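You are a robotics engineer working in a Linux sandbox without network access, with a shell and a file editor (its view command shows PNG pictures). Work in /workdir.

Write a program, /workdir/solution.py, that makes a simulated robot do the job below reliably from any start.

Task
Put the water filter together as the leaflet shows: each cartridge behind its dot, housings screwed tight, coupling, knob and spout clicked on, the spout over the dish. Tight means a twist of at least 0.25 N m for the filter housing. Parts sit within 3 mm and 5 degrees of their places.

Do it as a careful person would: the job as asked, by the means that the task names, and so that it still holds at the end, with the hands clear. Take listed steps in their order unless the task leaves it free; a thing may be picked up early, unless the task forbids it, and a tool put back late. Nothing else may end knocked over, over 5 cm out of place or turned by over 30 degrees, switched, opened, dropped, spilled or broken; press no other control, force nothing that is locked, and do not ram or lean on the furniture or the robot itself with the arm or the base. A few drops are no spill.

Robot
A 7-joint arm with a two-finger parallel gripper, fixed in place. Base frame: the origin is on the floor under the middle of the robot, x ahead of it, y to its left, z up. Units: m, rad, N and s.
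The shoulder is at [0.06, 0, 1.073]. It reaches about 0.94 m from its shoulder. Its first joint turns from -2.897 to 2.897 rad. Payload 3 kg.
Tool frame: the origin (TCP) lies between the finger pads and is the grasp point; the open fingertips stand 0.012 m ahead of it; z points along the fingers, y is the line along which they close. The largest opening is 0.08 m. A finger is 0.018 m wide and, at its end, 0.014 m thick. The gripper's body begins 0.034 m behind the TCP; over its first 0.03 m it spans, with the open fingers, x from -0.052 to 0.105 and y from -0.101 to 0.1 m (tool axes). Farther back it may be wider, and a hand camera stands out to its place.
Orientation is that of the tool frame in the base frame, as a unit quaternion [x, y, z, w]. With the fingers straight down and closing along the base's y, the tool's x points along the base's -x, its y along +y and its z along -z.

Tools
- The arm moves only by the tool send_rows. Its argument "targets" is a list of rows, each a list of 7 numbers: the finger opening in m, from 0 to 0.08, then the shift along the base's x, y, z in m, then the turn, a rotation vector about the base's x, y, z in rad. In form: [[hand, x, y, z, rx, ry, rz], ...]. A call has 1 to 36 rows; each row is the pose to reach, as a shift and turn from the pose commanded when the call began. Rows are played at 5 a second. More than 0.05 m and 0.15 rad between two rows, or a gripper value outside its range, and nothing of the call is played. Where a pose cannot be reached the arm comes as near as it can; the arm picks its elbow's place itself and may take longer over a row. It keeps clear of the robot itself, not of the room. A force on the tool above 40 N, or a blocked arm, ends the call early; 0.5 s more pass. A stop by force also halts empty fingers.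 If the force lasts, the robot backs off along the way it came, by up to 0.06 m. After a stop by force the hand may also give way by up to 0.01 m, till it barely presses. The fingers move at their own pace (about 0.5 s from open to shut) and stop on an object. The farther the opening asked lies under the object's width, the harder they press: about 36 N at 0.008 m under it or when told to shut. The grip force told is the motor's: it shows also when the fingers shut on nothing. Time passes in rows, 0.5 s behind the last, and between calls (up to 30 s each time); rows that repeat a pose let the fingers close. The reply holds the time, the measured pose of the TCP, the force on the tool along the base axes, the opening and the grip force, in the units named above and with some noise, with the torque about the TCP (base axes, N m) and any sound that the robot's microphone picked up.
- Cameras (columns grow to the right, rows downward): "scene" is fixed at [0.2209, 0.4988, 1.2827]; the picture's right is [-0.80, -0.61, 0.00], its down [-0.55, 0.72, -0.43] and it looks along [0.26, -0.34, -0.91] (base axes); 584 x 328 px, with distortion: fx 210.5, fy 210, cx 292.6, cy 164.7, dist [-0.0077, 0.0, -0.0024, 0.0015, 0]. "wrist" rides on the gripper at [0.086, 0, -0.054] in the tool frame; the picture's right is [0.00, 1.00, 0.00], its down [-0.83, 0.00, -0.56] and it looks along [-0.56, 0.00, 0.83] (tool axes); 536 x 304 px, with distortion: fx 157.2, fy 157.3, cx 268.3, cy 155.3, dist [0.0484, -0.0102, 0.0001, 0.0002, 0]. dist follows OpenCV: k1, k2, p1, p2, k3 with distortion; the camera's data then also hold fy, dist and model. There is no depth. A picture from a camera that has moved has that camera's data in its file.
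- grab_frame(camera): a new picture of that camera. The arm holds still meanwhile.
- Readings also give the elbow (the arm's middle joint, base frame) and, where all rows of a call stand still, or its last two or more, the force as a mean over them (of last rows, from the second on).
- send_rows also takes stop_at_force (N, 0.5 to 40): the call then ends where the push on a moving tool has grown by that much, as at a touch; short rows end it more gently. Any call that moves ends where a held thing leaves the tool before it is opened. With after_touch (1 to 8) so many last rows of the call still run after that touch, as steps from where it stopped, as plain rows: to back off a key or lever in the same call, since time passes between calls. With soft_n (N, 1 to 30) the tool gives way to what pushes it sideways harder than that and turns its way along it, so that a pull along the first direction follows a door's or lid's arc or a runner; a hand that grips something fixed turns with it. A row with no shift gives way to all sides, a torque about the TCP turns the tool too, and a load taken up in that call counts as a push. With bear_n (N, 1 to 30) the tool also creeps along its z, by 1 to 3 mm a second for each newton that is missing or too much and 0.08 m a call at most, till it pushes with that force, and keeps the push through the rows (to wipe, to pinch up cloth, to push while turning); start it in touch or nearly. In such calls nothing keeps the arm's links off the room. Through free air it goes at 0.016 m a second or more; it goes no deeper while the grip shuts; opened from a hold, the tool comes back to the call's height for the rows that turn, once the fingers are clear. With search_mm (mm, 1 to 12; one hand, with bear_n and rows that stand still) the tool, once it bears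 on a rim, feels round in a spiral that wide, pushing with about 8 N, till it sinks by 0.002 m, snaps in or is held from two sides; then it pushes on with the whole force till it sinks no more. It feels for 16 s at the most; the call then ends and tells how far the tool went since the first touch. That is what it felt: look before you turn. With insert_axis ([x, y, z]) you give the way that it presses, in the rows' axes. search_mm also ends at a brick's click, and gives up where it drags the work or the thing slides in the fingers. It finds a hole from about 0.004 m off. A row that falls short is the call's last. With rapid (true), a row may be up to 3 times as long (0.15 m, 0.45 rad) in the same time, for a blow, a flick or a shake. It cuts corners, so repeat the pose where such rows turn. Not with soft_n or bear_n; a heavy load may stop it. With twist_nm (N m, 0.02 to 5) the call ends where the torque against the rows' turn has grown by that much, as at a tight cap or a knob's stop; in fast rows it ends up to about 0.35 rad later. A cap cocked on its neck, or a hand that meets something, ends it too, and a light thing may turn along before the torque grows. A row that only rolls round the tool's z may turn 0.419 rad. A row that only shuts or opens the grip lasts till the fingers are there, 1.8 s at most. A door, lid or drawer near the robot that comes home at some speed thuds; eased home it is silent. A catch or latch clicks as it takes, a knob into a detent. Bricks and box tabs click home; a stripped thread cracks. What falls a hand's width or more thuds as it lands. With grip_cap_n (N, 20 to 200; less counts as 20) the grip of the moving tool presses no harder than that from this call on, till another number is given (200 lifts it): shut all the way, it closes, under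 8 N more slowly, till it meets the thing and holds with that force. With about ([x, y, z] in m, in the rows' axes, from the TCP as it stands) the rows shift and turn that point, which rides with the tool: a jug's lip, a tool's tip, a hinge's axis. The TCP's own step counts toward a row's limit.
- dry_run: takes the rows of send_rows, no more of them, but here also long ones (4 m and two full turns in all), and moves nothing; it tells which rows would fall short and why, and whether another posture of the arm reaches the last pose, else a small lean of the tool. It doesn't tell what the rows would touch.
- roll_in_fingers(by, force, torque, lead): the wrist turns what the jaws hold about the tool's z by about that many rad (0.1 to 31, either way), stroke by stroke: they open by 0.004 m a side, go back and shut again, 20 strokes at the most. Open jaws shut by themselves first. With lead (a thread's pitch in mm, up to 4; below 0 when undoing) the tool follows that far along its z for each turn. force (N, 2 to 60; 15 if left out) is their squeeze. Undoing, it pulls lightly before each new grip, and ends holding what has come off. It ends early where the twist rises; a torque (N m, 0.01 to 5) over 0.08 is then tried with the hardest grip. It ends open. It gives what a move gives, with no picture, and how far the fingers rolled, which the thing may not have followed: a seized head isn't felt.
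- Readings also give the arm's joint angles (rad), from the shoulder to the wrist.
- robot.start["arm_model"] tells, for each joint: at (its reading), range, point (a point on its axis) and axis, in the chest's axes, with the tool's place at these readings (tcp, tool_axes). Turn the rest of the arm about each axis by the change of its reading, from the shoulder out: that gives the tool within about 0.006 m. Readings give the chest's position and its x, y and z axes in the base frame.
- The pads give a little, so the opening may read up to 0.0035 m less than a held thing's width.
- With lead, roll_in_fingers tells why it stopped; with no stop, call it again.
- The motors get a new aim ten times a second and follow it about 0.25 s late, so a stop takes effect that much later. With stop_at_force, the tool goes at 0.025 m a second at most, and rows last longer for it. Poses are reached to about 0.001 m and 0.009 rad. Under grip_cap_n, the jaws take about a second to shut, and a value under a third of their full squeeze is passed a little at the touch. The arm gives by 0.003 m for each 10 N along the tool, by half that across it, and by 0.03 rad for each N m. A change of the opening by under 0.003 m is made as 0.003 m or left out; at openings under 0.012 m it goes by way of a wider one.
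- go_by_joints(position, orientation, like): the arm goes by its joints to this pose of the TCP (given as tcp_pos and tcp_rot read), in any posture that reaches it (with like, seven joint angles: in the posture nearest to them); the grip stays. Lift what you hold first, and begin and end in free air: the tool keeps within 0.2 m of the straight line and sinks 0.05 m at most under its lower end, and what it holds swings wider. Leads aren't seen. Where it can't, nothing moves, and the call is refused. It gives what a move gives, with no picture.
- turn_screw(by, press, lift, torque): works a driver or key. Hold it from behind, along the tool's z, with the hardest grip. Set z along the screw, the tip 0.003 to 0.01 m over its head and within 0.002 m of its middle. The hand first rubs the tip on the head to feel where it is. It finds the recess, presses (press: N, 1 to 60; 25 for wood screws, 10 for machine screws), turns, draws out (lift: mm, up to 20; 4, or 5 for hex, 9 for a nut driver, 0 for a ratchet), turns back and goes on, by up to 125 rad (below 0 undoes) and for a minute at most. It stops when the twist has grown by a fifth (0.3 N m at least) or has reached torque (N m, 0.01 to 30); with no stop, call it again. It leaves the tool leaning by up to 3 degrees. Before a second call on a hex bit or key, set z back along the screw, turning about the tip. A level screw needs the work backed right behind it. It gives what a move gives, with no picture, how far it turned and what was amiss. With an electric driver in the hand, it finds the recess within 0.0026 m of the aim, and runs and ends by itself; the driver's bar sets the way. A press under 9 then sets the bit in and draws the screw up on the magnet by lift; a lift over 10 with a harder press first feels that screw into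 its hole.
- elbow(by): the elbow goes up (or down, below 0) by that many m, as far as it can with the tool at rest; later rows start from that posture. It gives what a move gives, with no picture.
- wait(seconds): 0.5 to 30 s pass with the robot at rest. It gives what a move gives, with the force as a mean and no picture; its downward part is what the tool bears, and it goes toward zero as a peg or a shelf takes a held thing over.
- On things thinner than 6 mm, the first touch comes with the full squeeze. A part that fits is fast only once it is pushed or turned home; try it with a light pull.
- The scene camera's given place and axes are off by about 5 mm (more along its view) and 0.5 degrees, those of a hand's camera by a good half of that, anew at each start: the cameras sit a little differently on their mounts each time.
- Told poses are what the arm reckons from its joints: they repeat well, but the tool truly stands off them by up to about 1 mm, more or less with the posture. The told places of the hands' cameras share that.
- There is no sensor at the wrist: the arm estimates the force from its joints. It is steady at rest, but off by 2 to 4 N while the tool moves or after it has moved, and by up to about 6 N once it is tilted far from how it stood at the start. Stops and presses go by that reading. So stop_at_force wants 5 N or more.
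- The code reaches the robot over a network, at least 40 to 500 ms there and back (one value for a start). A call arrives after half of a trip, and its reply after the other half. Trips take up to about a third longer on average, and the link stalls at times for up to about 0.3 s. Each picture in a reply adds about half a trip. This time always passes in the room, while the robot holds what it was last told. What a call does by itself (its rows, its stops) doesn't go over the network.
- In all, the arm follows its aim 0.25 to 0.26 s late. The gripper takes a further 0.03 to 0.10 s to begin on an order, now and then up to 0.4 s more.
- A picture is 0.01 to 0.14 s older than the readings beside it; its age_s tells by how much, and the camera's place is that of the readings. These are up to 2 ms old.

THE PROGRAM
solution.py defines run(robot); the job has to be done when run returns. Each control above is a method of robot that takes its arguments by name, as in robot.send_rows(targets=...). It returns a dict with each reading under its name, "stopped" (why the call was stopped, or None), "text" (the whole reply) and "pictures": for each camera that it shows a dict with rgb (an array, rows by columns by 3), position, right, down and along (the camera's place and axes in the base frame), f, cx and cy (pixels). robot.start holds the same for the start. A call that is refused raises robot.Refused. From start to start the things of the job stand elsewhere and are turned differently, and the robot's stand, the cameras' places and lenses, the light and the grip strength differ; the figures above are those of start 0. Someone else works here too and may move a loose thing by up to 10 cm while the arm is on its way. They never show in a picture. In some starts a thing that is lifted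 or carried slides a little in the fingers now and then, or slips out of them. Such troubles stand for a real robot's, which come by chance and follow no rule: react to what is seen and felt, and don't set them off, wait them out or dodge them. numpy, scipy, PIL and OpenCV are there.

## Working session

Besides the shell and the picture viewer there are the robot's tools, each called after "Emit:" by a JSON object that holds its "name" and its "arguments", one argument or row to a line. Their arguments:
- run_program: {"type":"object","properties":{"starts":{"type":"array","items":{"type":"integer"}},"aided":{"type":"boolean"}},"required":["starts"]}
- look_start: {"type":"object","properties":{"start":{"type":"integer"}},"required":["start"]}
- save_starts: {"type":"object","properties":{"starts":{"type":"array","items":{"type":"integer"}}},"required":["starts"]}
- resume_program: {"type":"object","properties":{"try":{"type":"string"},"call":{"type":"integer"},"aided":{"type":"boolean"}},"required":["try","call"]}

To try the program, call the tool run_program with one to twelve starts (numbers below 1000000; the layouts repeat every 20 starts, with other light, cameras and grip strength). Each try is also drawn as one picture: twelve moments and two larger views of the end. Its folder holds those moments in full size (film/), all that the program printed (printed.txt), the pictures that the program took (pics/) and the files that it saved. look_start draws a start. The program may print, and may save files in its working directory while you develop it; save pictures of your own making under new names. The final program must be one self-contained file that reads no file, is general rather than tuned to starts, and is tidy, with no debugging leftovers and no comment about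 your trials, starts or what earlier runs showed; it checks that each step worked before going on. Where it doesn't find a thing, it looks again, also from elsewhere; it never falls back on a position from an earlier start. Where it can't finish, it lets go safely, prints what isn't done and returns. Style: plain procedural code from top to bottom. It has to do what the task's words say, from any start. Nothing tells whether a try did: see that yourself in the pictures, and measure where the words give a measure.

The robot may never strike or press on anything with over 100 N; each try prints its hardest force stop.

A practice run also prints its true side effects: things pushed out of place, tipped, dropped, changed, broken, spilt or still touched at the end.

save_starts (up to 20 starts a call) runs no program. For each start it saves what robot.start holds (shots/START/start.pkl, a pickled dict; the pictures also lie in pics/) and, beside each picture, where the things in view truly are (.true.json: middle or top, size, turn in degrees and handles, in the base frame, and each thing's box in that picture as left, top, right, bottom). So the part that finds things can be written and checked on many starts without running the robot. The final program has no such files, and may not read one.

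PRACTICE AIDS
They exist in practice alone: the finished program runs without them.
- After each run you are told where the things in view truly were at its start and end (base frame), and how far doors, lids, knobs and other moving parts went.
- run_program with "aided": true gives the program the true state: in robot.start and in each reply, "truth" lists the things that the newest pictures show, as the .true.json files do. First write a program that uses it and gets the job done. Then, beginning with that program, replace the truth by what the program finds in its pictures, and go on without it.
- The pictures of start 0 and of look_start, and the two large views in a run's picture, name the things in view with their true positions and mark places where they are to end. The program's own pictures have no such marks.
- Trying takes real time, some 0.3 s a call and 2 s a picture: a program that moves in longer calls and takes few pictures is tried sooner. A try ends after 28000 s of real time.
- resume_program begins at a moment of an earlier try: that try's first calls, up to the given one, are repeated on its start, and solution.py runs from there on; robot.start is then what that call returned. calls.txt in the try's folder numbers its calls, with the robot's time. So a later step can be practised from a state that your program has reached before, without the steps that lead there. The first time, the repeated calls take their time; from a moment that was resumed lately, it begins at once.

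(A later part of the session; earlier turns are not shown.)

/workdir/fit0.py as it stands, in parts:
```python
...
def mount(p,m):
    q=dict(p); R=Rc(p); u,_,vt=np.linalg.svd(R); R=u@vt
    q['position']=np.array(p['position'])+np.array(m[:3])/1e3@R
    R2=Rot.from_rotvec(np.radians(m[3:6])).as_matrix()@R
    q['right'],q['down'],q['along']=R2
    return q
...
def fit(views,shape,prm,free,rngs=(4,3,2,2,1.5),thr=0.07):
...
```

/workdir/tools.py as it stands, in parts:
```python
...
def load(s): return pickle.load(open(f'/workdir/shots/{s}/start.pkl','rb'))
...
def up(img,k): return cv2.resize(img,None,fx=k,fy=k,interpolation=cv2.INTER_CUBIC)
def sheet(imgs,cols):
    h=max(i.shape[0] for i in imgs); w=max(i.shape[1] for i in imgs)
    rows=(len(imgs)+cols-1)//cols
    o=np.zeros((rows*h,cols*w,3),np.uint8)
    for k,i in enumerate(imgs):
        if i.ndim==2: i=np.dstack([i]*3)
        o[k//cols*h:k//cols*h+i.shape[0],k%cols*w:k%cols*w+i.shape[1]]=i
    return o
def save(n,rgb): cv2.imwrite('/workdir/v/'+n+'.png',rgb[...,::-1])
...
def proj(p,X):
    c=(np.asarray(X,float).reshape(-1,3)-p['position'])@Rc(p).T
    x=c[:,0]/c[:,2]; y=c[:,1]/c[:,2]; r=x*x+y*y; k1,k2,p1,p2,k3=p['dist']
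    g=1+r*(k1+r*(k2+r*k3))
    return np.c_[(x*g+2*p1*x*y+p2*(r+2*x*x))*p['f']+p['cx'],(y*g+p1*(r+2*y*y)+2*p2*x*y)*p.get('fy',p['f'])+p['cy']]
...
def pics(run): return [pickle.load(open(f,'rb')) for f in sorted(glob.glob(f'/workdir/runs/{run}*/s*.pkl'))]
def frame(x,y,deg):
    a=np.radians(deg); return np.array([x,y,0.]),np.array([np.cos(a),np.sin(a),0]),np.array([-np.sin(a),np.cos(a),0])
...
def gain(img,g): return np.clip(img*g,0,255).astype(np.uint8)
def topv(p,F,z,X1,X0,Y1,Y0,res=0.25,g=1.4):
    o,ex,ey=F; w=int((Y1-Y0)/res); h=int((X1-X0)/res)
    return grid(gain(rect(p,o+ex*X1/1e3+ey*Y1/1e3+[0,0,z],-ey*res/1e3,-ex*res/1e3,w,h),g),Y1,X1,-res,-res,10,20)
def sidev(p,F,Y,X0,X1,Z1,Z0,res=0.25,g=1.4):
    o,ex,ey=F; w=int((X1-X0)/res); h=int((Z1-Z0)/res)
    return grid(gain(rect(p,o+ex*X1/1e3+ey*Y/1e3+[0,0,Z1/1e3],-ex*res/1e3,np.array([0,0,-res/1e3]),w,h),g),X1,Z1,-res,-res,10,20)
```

View /workdir/v/a.png

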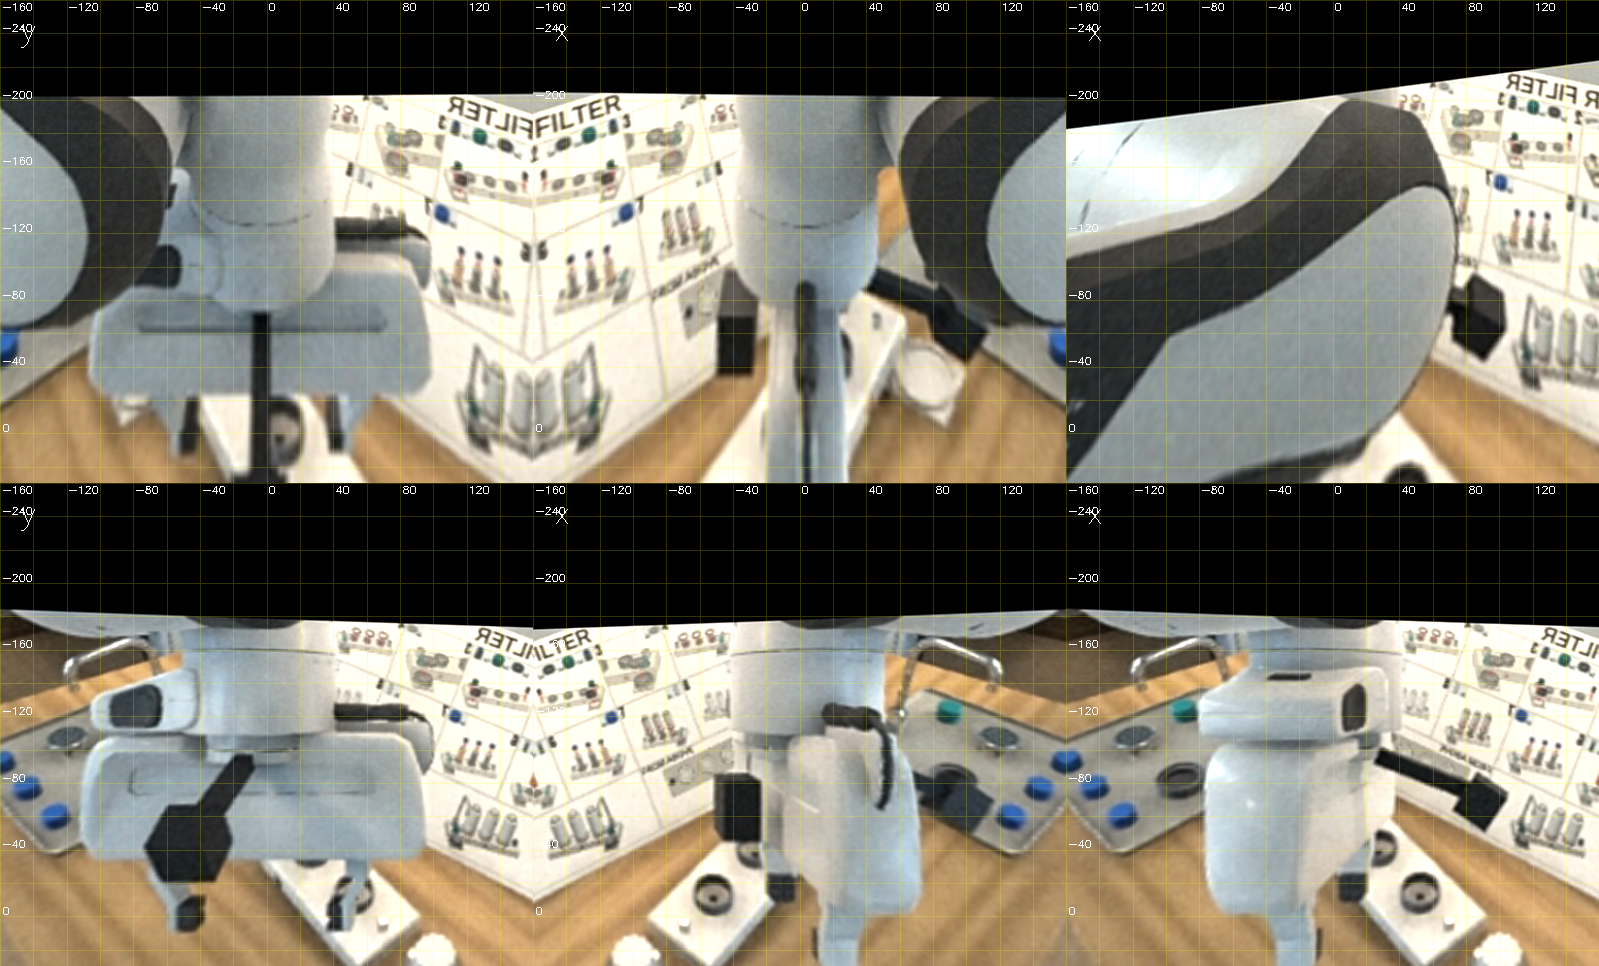

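```bash
cd /workdir; cat > t3.py <<'EOF'
from fit0 import *
P=pics('005'); q0=pickle.load(open('q.pkl','rb')); m=[q0['m%d'%i] for i in range(6)]
P=[mount(p,m) if i>5 else p for i,p in enumerate(P)]
F=frame(0.392,-0.120,-5)
a=sidev(P[7],F,-60,-20,140,910,715,0.35); b=sidev(P[6],F,-60,-20,140,910,715,0.35)
c=topv(P[11],F,0.885,140,-20,20,-140,0.3); 
d=topv(P[13],frame(0,0,0),0.74,350,-250,350,-350,1.2)
save('a',sheet([a,b,c,gain(up(P[12]['rgb'][::-1,::-1][20:,130:410],2),1.3),d,gain(P[14]['rgb'][::-1,::-1],1.3)],3))
EOF
rm v/a.png; python3 t3.py
```

```text
(no output)
```

View /workdir/v/a.png

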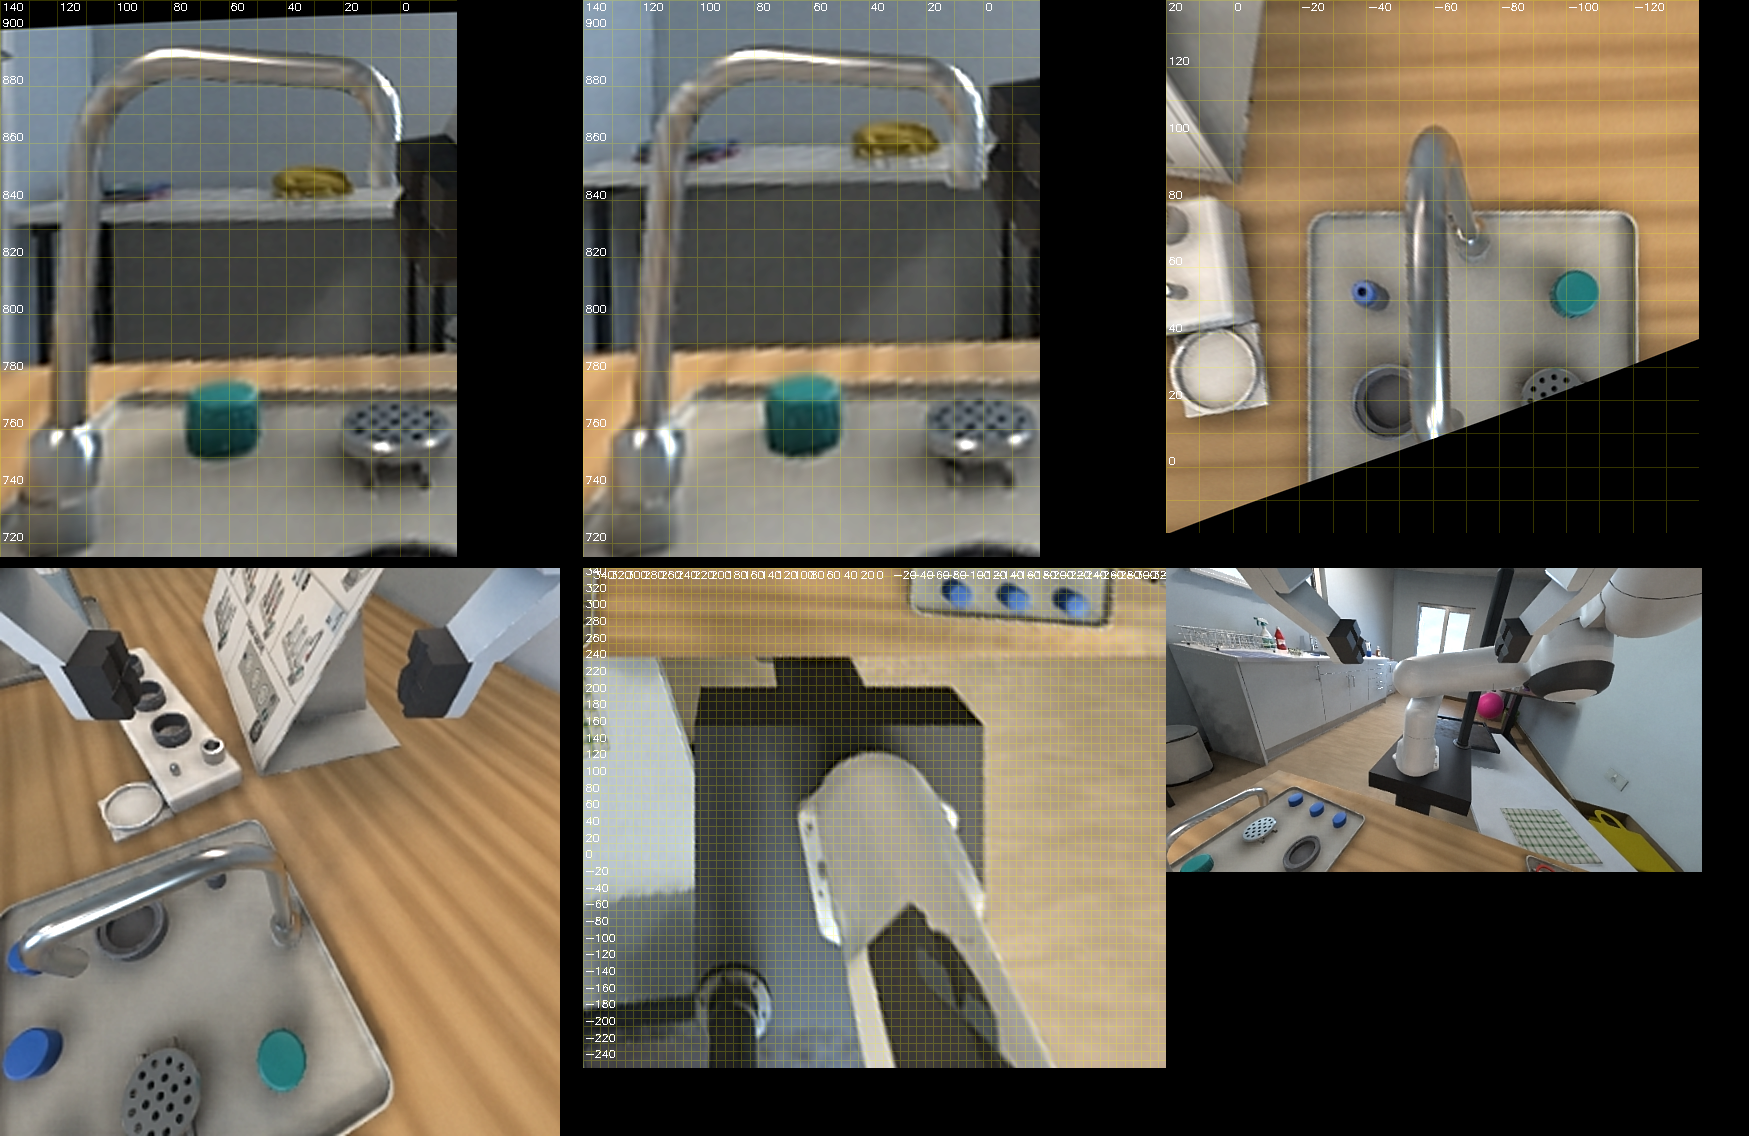

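```bash
cd /workdir; mkdir -p src
cat > src/a_arm.py <<'EOF'
import math

import cv2
import numpy as np
from scipy.spatial.transform import Rotation

TABLE = 0.72
UP = np.array([0.0, 0.0, 1.0])
MM = 0.001

ARM = {}


# ---------------------------------------------------------------- geometry

def unit(v):
    return v / np.maximum(np.linalg.norm(v, axis=-1, keepdims=True), 1e-12)


def turn(vector):
    return Rotation.from_rotvec(vector).as_matrix()


def turn_of(matrix):
    return Rotation.from_matrix(matrix).as_rotvec()


def heading(angle):
    return np.array([math.cos(angle), math.sin(angle), 0.0])


def wrap(angle):
    return (angle + math.pi) % (2 * math.pi) - math.pi


def tool_down(yaw, lean=0.0):
    """Fingers down and the hand camera facing along yaw; lean swings the fingertips that way."""
    return turn(UP * yaw) @ turn([0.0, -lean, 0.0]) @ np.diag([-1.0, 1.0, -1.0])


def circle(radius, count):
    angles = np.arange(count) * 2 * math.pi / count
    return radius * np.stack([np.cos(angles), np.sin(angles), 0 * angles], 1)


# ---------------------------------------------------------------- the arm's kinematics and room to move

HAND_BOXES = MM * np.array([
    [[-32, -50, -105], [32, 50, -34]],
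    [[-25, -104, -125], [25, 104, -34]],
    [[-32, -102, -148], [32, 0, -100]],
    [[-52, -26, -80], [-25, 26, -34]],
    [[64, -17, -80], [107, 17, -33]],
    [[30, -7, -100], [70, 7, -58]]])
WRIST_RADIUS = 0.045
MAST = np.array([[-0.18, 0.18, 0.74], [-0.18, 0.18, 1.6]])


def learn_arm(start):
    model = start["arm_model"]
    axes = np.array(start["chest axes"]).T
    chest = np.array(start["chest position"])
    ARM["at"] = np.array(model["at"])
    ARM["low"], ARM["high"] = np.array(model["range"]).T
    ARM["point"] = np.array(model["point"]) @ axes.T + chest
    ARM["axis"] = unit(np.array(model["axis"]) @ axes.T)
    ARM["tcp"] = axes @ model["tcp"] + chest
    ARM["tool"] = Rotation.from_matrix(axes @ np.array(model["tool_axes"]).T).as_matrix()


def chain(q):
    """Joint points, joint axes, TCP and tool axes for each row of joint angles."""
    rot = np.tile(np.eye(3), (len(q), 1, 1))
    shift = np.zeros((len(q), 3))
    points, axes = [], []
    for i in range(7):
        points.append(rot @ ARM["point"][i] + shift)
        axes.append(rot @ ARM["axis"][i])
        step = turn(axes[i] * (q[:, i:i + 1] - ARM["at"][i]))
        rot = step @ rot
        shift = np.einsum("nij,nj->ni", step, shift - points[i]) + points[i]
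    return np.stack(points, 1), np.stack(axes, 1), rot @ ARM["tcp"] + shift, rot @ ARM["tool"]


def solve_joints(q, pos, rot, rounds):
    """Joint angles near q that reach the poses, and which of them do."""
    q = q.copy()
    for _ in range(rounds + 1):
        points, axes, tcp, tool = chain(q)
        miss = np.hstack([pos - tcp, 0.3 * turn_of(rot @ tool.transpose(0, 2, 1))])
        jac = np.concatenate([np.cross(axes, tcp[:, None] - points), 0.3 * axes], 2)
        room = np.minimum(q - ARM["low"], ARM["high"] - q)
        ease = np.clip(room / 0.3, 0.02, 1.0)[:, :, None]
        gram = jac.transpose(0, 2, 1) @ (ease * jac) + 2e-5 * np.eye(6)
        step = ((ease * jac) @ np.linalg.solve(gram, miss[:, :, None]))[:, :, 0]
        step /= np.maximum(1.0, np.abs(step).max(1, keepdims=True) / 0.35)
        q = np.clip(q + step, ARM["low"] + 0.02, ARM["high"] - 0.02)
    return q, np.linalg.norm(miss, axis=1) < 0.001


def postures(pos, rot):
    """Various postures for each pose: the joint angles and the index of the pose that they reach."""
    swings = [(0.0, 0.0)] + [(side * s, lift) for side in (1, -1)
                             for s, lift in ((0.5, -0.3), (0.5, 0.4), (1.1, -0.5), (1.1, 0.6), (1.6, 1.0), (1.6, -1.0))]
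    index = np.repeat(np.arange(len(pos)), len(swings))
    swing, lift = np.tile(swings, (len(pos), 1)).T
    pos, rot = pos[index], rot[index]
    bearing = np.arctan2(pos[:, 1], pos[:, 0] - ARM["point"][0, 0])
    yaw = np.arctan2(-rot[:, 0, 1], rot[:, 1, 1])
    middle = (ARM["low"][6] + ARM["high"][6]) / 2
    roll = wrap(bearing - yaw - middle) + middle
    one = np.ones(len(pos))
    seeds = np.stack([bearing + swing, lift, -swing, 2.5 * one, lift * swing * 0.6, 0.8 * one, roll], 1)
    q, good = solve_joints(np.clip(seeds, ARM["low"] + 0.2, ARM["high"] - 0.2), pos, rot, 24)
    return q[good], index[good]


def segment_distance(points, a, b):
    """Distances (n, m) from points (m, 3) or (n, m, 3) to n segments."""
    along = (b - a)[:, None]
    rel = points - a[:, None]
    part = np.clip((rel * along).sum(2) / (along * along).sum(2), 0.0, 1.0)
    return np.linalg.norm(rel - part[:, :, None] * along, axis=2)


def finger_boxes(opening):
    half = opening / 2
    boxes = [[[-0.0095, half, -0.012], [0.0095, half + 0.015, 0.012]],
             [[-0.011, half, -0.034], [0.011, half + 0.026, -0.012]]]
    return np.array(boxes + [[[lo[0], -hi[1], lo[2]], [hi[0], -lo[1], hi[2]]] for lo, hi in boxes])


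def hand_room(pos, rot, cloud, boxes):
    """The gap between the hand, at each of the poses, and the cloud (x, y, z, radius) or the table."""
    gaps = np.full(len(pos), 0.1)
    for i in range(len(pos)):
        local = (cloud[:, :3] - pos[i]) @ rot[i]
        near = (np.abs(local[:, :2]).max(1) < 0.15) & (local[:, 2] < 0.22)
        if near.any():
            local = local[near]
            out = np.maximum(boxes[:, None, 0] - local, local - boxes[:, None, 1])
            gap = np.linalg.norm(np.maximum(out, 0.0), axis=2) + np.minimum(out.max(2), 0.0)
            side = np.hypot(local[:, 0], local[:, 1]) - WRIST_RADIUS
            wrist = np.hypot(np.maximum(side, 0.0), np.maximum(local[:, 2] + 0.095, 0.0))
            gaps[i] = (np.minimum(gap.min(0), wrist) - cloud[near, 3]).min()
    slope = rot[:, None, 2]
    lowest = pos[:, 2] + np.minimum(HAND_BOXES[:, 0] * slope, HAND_BOXES[:, 1] * slope).sum(2).min(1)
    return np.minimum(gaps, lowest - TABLE - 0.008)


def arm_room(q, cloud):
    """For each posture, the gap from the forearm and wrist to the cloud, and from the arm to the robot itself."""
    points, axes, tcp, tool = chain(q)
    wrist, side, fore = points[:, 5], axes[:, 5], axes[:, 4]
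    links = [(wrist - 0.01 * side, wrist + 0.08 * side, 0.053),
             (wrist, tcp - 0.21 * tool[:, :, 2], 0.05),
             (wrist + 0.085 * side, wrist + 0.06 * side - 0.19 * fore, 0.04),
             (wrist - 0.22 * fore, points[:, 3], 0.06)]
    tall = cloud[cloud[:, 2] > TABLE + 0.1]
    room = np.full(len(q), 0.1)
    for a, b, radius in links:
        if len(tall):
            room = np.minimum(room, (segment_distance(tall[None, :, :3], a, b) - tall[:, 3]).min(1) - radius)
    knobs = MM * np.array([[86, 0, -56, 28], [0, 80, -58, 30], [0, -80, -58, 30], [0, 80, -100, 30], [0, -75, -120, 34],
                           [0, 0, -60, 45], [0, 0, -140, 46], [0, 0, -210, 50], [0, 0, -270, 48]])
    balls = np.concatenate([tcp[:, None] + np.einsum("nij,kj->nki", tool, knobs[:, :3]),
                            np.stack([wrist, wrist + 0.08 * side, wrist + 0.07 * side - 0.1 * fore], 1)], 1)
    radii = np.r_[knobs[:, 3], 0.053, 0.053, 0.04]
    shoulder = points[:, 0]
    body = [(shoulder - 0.33 * UP, shoulder - 0.24 * UP, 0.075), (shoulder - 0.24 * UP, shoulder, 0.062),
            (shoulder - 0.075 * axes[:, 1], shoulder + 0.075 * axes[:, 1], 0.06),
            (shoulder - 0.08 * axes[:, 1], shoulder - 0.14 * UP, 0.055),
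            (shoulder + 0.08 * axes[:, 1], shoulder + 0.14 * axes[:, 2], 0.055)]
    own = np.full(len(q), 0.1)
    for a, b, radius in body:
        own = np.minimum(own, (segment_distance(balls, a, b) - radii).min(1) - radius)
    elbow = np.stack([points[:, 2], points[:, 3] + 0.06 * axes[:, 3], points[:, 3] - 0.06 * axes[:, 3]], 1)
    own = np.minimum(own, segment_distance(elbow, MAST[:1], MAST[1:]).min(1) - 0.09)
    return room, own


def posture_cost(q, cloud):
    room, own = arm_room(q, cloud)
    limit = np.minimum(q - ARM["low"], ARM["high"] - q)
    return (gap_cost(room - 0.004) + 0.6 * gap_cost(own - 0.012)
            + 8 * (np.maximum(0.25 - limit, 0.0) ** 2).sum(1) * 4 + 0.1 * q[:, 4] ** 2 + 0.03 * q[:, 2] ** 2)


def gap_cost(gap):
    return (np.maximum(0.022 - gap, 0.0) / 0.012) ** 3
EOF
cat > t4.py <<'EOF'
import time
from tools import *
exec(open('src/a_arm.py').read())
s=load(0); learn_arm(s)
# overlay check of forearm side
P=pics('005')
import re
qs=[eval(l.split(' q ')[1]) for l in open('runs/005_start0/printed.txt') if ' q ' in l]
ims=[]
for p,q in ((P[0],qs[1]),(P[2],qs[3]),(load(2)['pictures']['scene'],load(2)['joint angles']),(load(11)['pictures']['scene'],load(11)['joint angles'])):
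    pts,ax,tcp,tool=chain(np.array([q])); pts=pts[0];ax=ax[0]; print(tcp,p.get('tcp_pos'))
    w,sd,f=pts[5],ax[5],ax[4]; sh=pts[0]
    L=[(w-.01*sd,w+.08*sd,.053),(w,tcp[0]-.21*tool[0,:,2],.05),(w+.085*sd,w+.06*sd-.19*f,.04),(w-.22*f,pts[3],.06),(sh-.33*UP,sh-.24*UP,.075),(sh-.08*ax[1],sh-.14*UP,.055),(sh+.08*ax[1],sh+.14*ax[2],.055)]
    im=gain(up(p['rgb'],1.3),1.3)
    for a,b,r in L:
        for c in (a,b):
            d=(c-p['position'])@p['along']
            if d>0.05:
                u=proj(p,c)[0]*1.3; cv2.circle(im,(int(u[0]),int(u[1])),int(1.3*r*p['f']/d),(255,0,0),1)
    ims.append(im)
save('a',sheet(ims,2))
t=time.time(); pos=np.tile([0.243,0.0,0.737],(24,1)); rot=np.array([tool_down(y) for y in np.arange(24)*np.pi/12]); q,i=postures(pos,rot); print(time.time()-t,len(q))
c=posture_cost(q,np.zeros((0,4))); 
for k in np.argsort(c)[:6]: print(i[k]*15,q[k].round(2),c[k].round(2),arm_room(q[k:k+1],np.zeros((0,4))))
EOF
rm v/a.png; python3 t4.py
```

```text
[[0.39975981 0.26109445 0.93021908]] [0.3999, 0.2604, 0.9297]
[[0.40020867 0.25966161 0.92939705]] [0.4, 0.26, 0.9295]
[[0.26428937 0.40651181 0.99263801]] None
[[0.208268   0.32475129 0.9885939 ]] None
0.035721778869628906 75
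225 [-0.67  0.4   0.28  2.87 -2.39  0.16 -1.94] 0.81 (array([0.1]), array([0.03337037]))
315 [ 1.63  0.68 -0.87  3.    2.12  0.6  -0.54] 3.2 (array([0.1]), array([0.01877441]))
45 [ 1.63  0.68 -0.87  3.    2.12  0.6  -2.11] 3.2 (array([0.1]), array([0.01877507]))
315 [-1.54 -0.66  2.28  3.    2.12  0.58 -0.55] 3.32 (array([0.1]), array([0.01863869]))
45 [-1.54 -0.66  2.28  3.    2.12  0.58 -2.12] 3.32 (array([0.1]), array([0.01863907]))
300 [ 1.63  0.68 -0.87  3.    2.12  0.6  -0.27] 4.15 (array([0.1]), array([0.01558104]))
```

View /workdir/v/a.png

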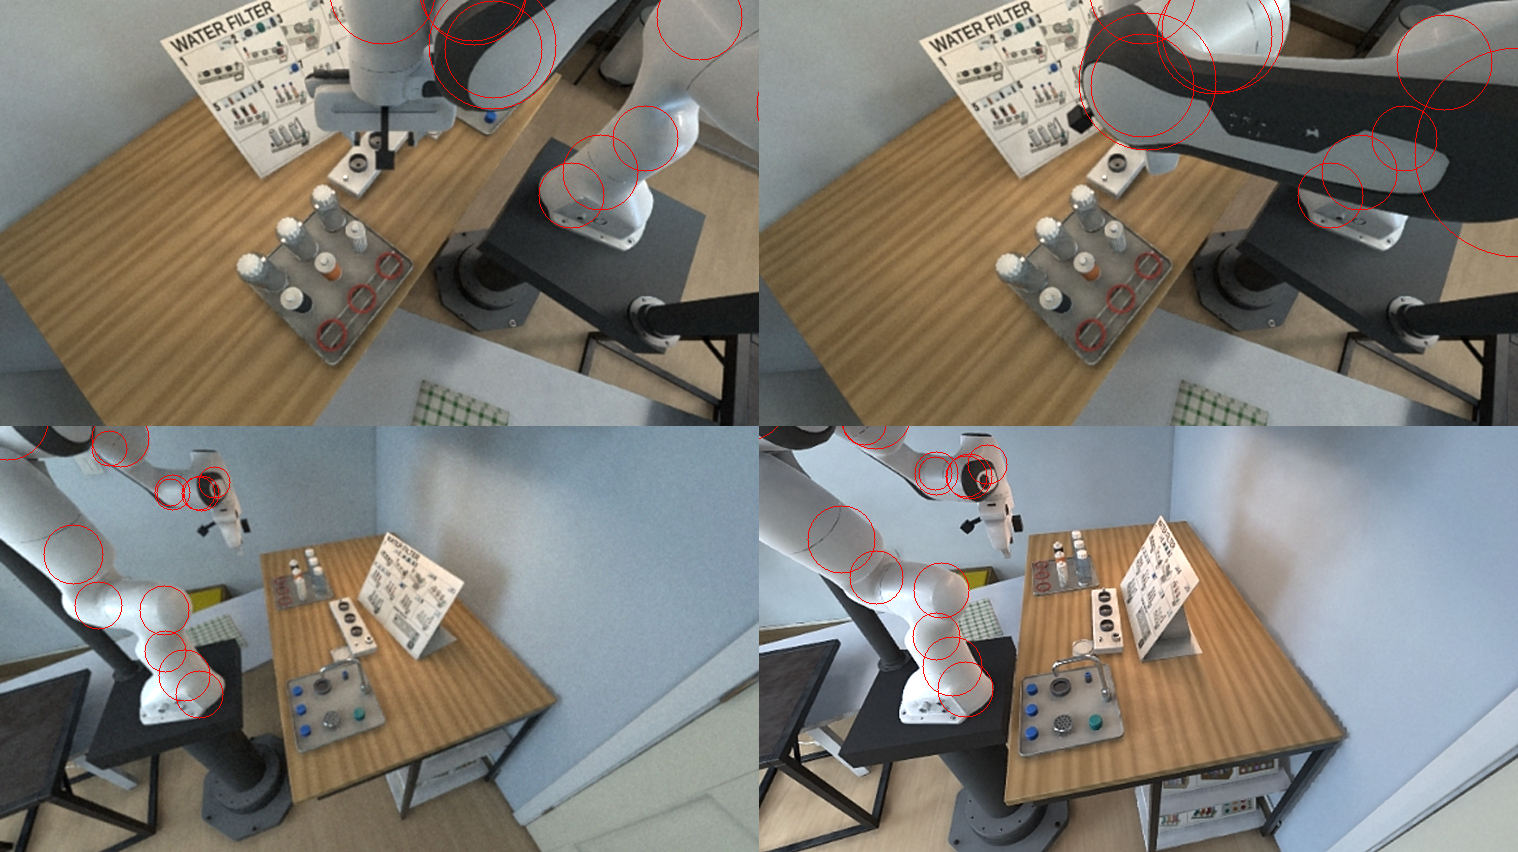

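```bash
cd /workdir; cat > t3.py <<'EOF'
from fit0 import *
P=pics('004'); Q=pics('003'); q0=pickle.load(open('q.pkl','rb')); M={'m%d'%i:q0['m%d'%i] for i in range(6)}; m=list(M.values())
def big(q):
    S=[]
    for k in (-1,0,1):
        S+=[('tube',-80,85*k,12,q['sz'],q['sro'],q['sri'],'ti'),('tube',0,80*k,q['cz0'],q['cz'],q['cr'],0,'tb'),('tube',0,80*k,20,80,q['cr2'],0,'s'),('tube',0,80*k,q['cz'],q['pz'],q['pr'],0,'ts'),
            ('tube',80,85*k,q['hz'],q['kz'],q['kr'],0,'ts'),('tube',80,85*k,20,q['hz']-10,q['hr'],0,'s')]
    return S
q=dict(M,X=374,Y=464,A=-2,sz=15,sro=27,sri=23,cz0=86,cz=94,cr=18,cr2=17,pz=106,pr=7,hz=117,kz=137,kr=17,hr=26.5)
V=P[20:24]+Q[7:9]
q=fit(V,big,q,['X','Y','A'],rngs=(4,3,2))
q=fit(V,big,q,[k for k in q if k not in M and k!='hz'],rngs=(3,2,2,1.5))
F=frame(q['X']/1e3,q['Y']/1e3,q['A'])
a=sidev(mount(P[23],m),F,-83,-115,120,870,710,0.3,1.6)
q2=pickle.load(open('q2.pkl','rb')); F2=frame(q2['X']/1e3,q2['Y']/1e3,q2['A'])
b=sidev(mount(P[19],m),F2,8,-40,100,770,705,0.18,1.8)
c=topv(mount(P[21],m),F,0.734,-45,-115,40,-40,0.15)
d=topv(mount(P[14],m),F2,0.742,40,-40,40,-160,0.26,1.8)
save('a',np.vstack([sheet([a,c],2)[:,:1540],sheet([b,d],2)[:,:1540]]))
EOF
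rm v/a.png; python3 t3.py
```

```text
n 3515 med 0.407 {'X': 371.7, 'Y': 465.86, 'A': -1.91}
n 3554 med 0.28 {'X': 371.68, 'Y': 465.92, 'A': -1.91, 'sz': 14.09, 'sro': 27.25, 'sri': 22.5, 'cz0': 86.68, 'cz': 94.2, 'cr': 17.82, 'cr2': 17.39, 'pz': 107.02, 'pr': 6.76, 'kz': 134.31, 'kr': 17.55, 'hr': 26.35}
```

View /workdir/v/a.png

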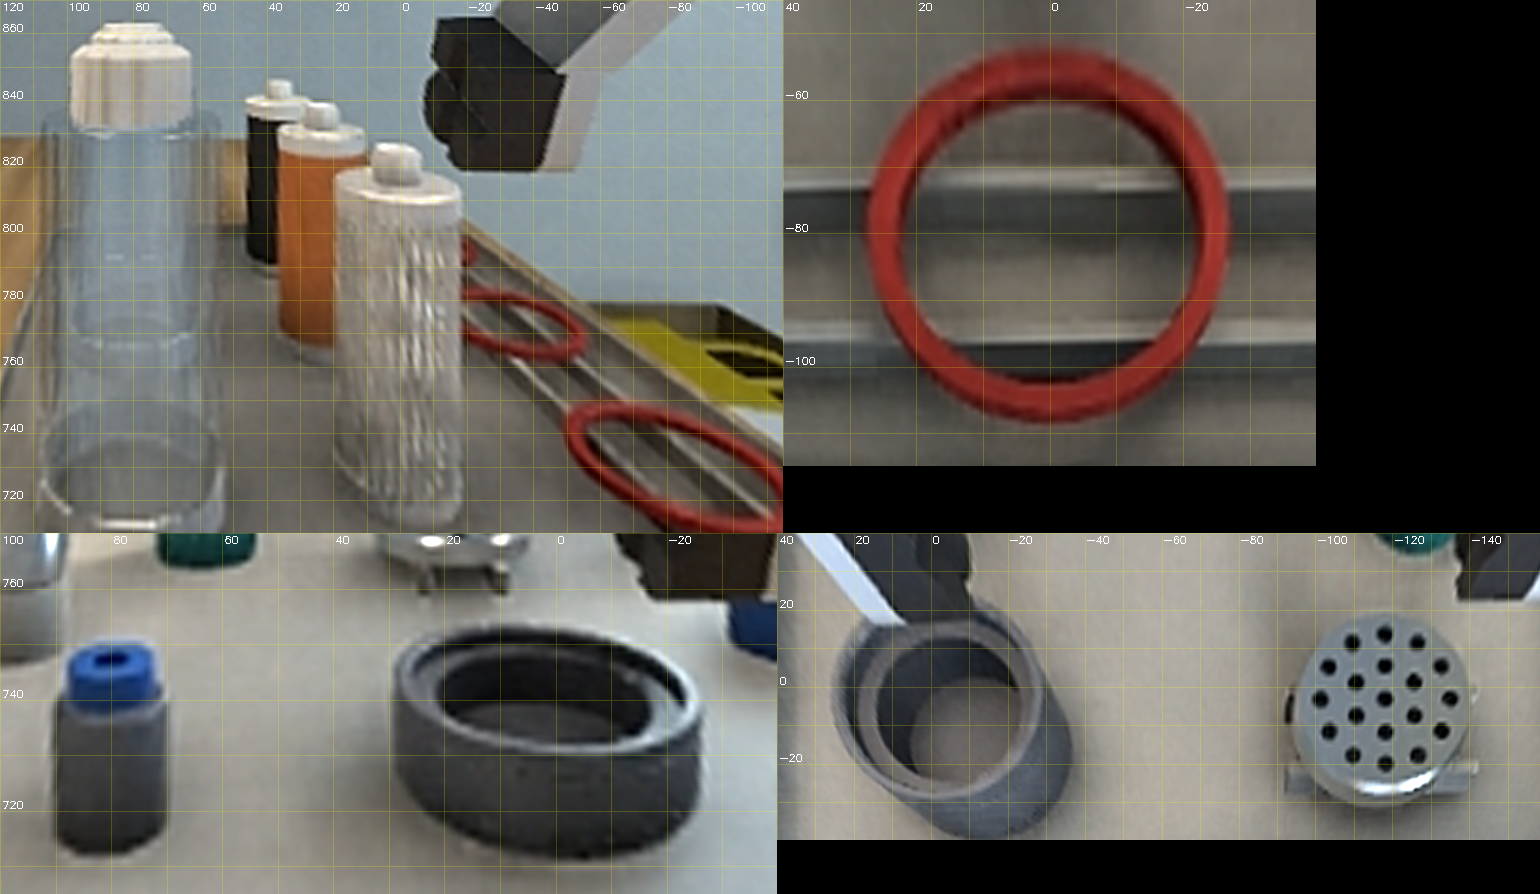

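```bash
cd /workdir; cat > t5.py <<'EOF'
from fit0 import *
P=pics('004'); Q=pics('003'); W=pics('005'); q0=pickle.load(open('q.pkl','rb')); M={'m%d'%i:q0['m%d'%i] for i in range(6)}; m=list(M.values())
def big(q):
    S=[]
    for k in (-1,0,1):
        S+=[('tube',-80,85*k,12,14,q['sro'],q['sri'],'ti'),('tube',0,80*k,q['cz0'],q['cz'],q['cr'],0,'tb'),('tube',0,80*k,20,80,q['cr2'],0,'s'),('tube',0,80*k,q['cz'],106,q['pr'],0,'ts')]
    return S
q=dict(M,X=371.7,Y=465.9,A=-1.9,sro=27.2,sri=22.5,cz0=86.7,cz=94,cr=17.8,cr2=17.4,pr=6.8)
V=P[20:24]+Q[7:9]
for p in V: fit([p],big,q,['X','Y','A'],rngs=(3,2,1.5))
fit(V,big,q,['X','Y','A']+list(M),rngs=(3,2,1.5,1.5))
def small(q):
    S=[('tube',0,0,4,22,28,24,'tibs'),('tube',0,-120,12,20,q['gr'],0,'tb')]
    for y in (10,-60,-130): S.append(('tube',-76,y,4,22,14,0,'tbs'))
    S+=[('tube',78,15,4,q['pz'],10,0,'tbs'),('tube',q['kx'],q['ky'],4,q['kz'],q['kr'],0,'tbs')]
    return S
q=dict(M,X=391,Y=-119,A=-5,gr=23,pz=25,kx=78,ky=-135,kz=25,kr=15)
V=W[6:13]+Q[9:11]+Q[5:6]
q=fit(V,small,q,['X','Y','A'],rngs=(4,3,2,1.5))
for p in V: fit([p],small,q,['X','Y','A'],rngs=(3,2,1.5))
fit(V,small,q,['X','Y','A','gr','pz','kx','ky','kz','kr']+list(M),rngs=(3,2,1.5,1.5))
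for p in W[6:9]+P[14:16]:
    R=Rot.from_quat(p['tcp_rot']); print(R.inv().apply(p['position']-np.array(p['tcp_pos'])).round(4), R.inv().apply(p['along']).round(4),R.inv().apply(p['right']).round(4),p['age_s'])
EOF
python3 t5.py
```

```text
n 439 med 0.189 {'X': 371.09, 'Y': 465.83, 'A': -1.95}
n 283 med 0.285 {'X': 371.82, 'Y': 466.24, 'A': -1.89}
n 363 med 0.188 {'X': 371.75, 'Y': 465.77, 'A': -1.88}
n 557 med 0.395 {'X': 372.42, 'Y': 464.81, 'A': -1.94}
n 704 med 0.261 {'X': 371.5, 'Y': 466.01, 'A': -1.94}
n 457 med 0.239 {'X': 371.75, 'Y': 466.06, 'A': -1.86}
n 2777 med 0.272 {'X': 371.93, 'Y': 466.21, 'A': -1.97, 'm0': -0.84, 'm1': -2.43, 'm2': 6.31, 'm3': 0.4, 'm4': -0.19, 'm5': -0.14}
n 5153 med 0.396 {'X': 391.93, 'Y': -119.36, 'A': -4.71}
n 658 med 0.42 {'X': 392.71, 'Y': -118.26, 'A': -4.84}
n 643 med 0.417 {'X': 392.55, 'Y': -118.02, 'A': -4.83}
n 654 med 0.348 {'X': 391.93, 'Y': -118.9, 'A': -4.65}
n 663 med 0.345 {'X': 391.45, 'Y': -118.84, 'A': -4.68}
n 492 med 0.284 {'X': 391.45, 'Y': -119.69, 'A': -4.59}
n 314 med 0.28 {'X': 391.94, 'Y': -119.78, 'A': -4.33}
n 412 med 0.366 {'X': 391.71, 'Y': -120.14, 'A': -4.37}
n 585 med 0.316 {'X': 391.57, 'Y': -119.88, 'A': -4.79}
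n 671 med 0.304 {'X': 391.18, 'Y': -120.09, 'A': -4.95}
n 201 med 0.39 {'X': 391.86, 'Y': -117.37, 'A': -5.27}
n 5266 med 0.362 {'X': 391.88, 'Y': -119.61, 'A': -4.77, 'gr': 22.95, 'pz': 27.4, 'kx': 78.5, 'ky': -135.21, 'kz': 25.35, 'kr': 15.45, 'm0': -2.74, 'm1': -1.54, 'm2': 4.81, 'm3': 0.38, 'm4': -0.52, 'm5': -0.24}
[ 0.0873 -0.     -0.0531] [-5.624e-01  4.000e-04  8.269e-01] [0.0024 1.     0.001 ] 0.022
[ 0.0872 -0.0002 -0.0533] [-5.619e-01 -2.000e-04  8.271e-01] [0.0014 0.9999 0.0011] 0.037
[ 0.0868  0.0001 -0.0533] [-0.5617 -0.0021  0.8273] [1.000e-04 9.999e-01 2.400e-03] 0.02
[ 0.0867  0.0007 -0.0529] [-5.614e-01 -4.000e-04  8.276e-01] [6.e-04 1.e+00 8.e-04] 0.032
[ 0.0867  0.0002 -0.0535] [-0.5589  0.0019  0.8292] [ 2.1e-03  1.0e+00 -8.0e-04] 0.034
```

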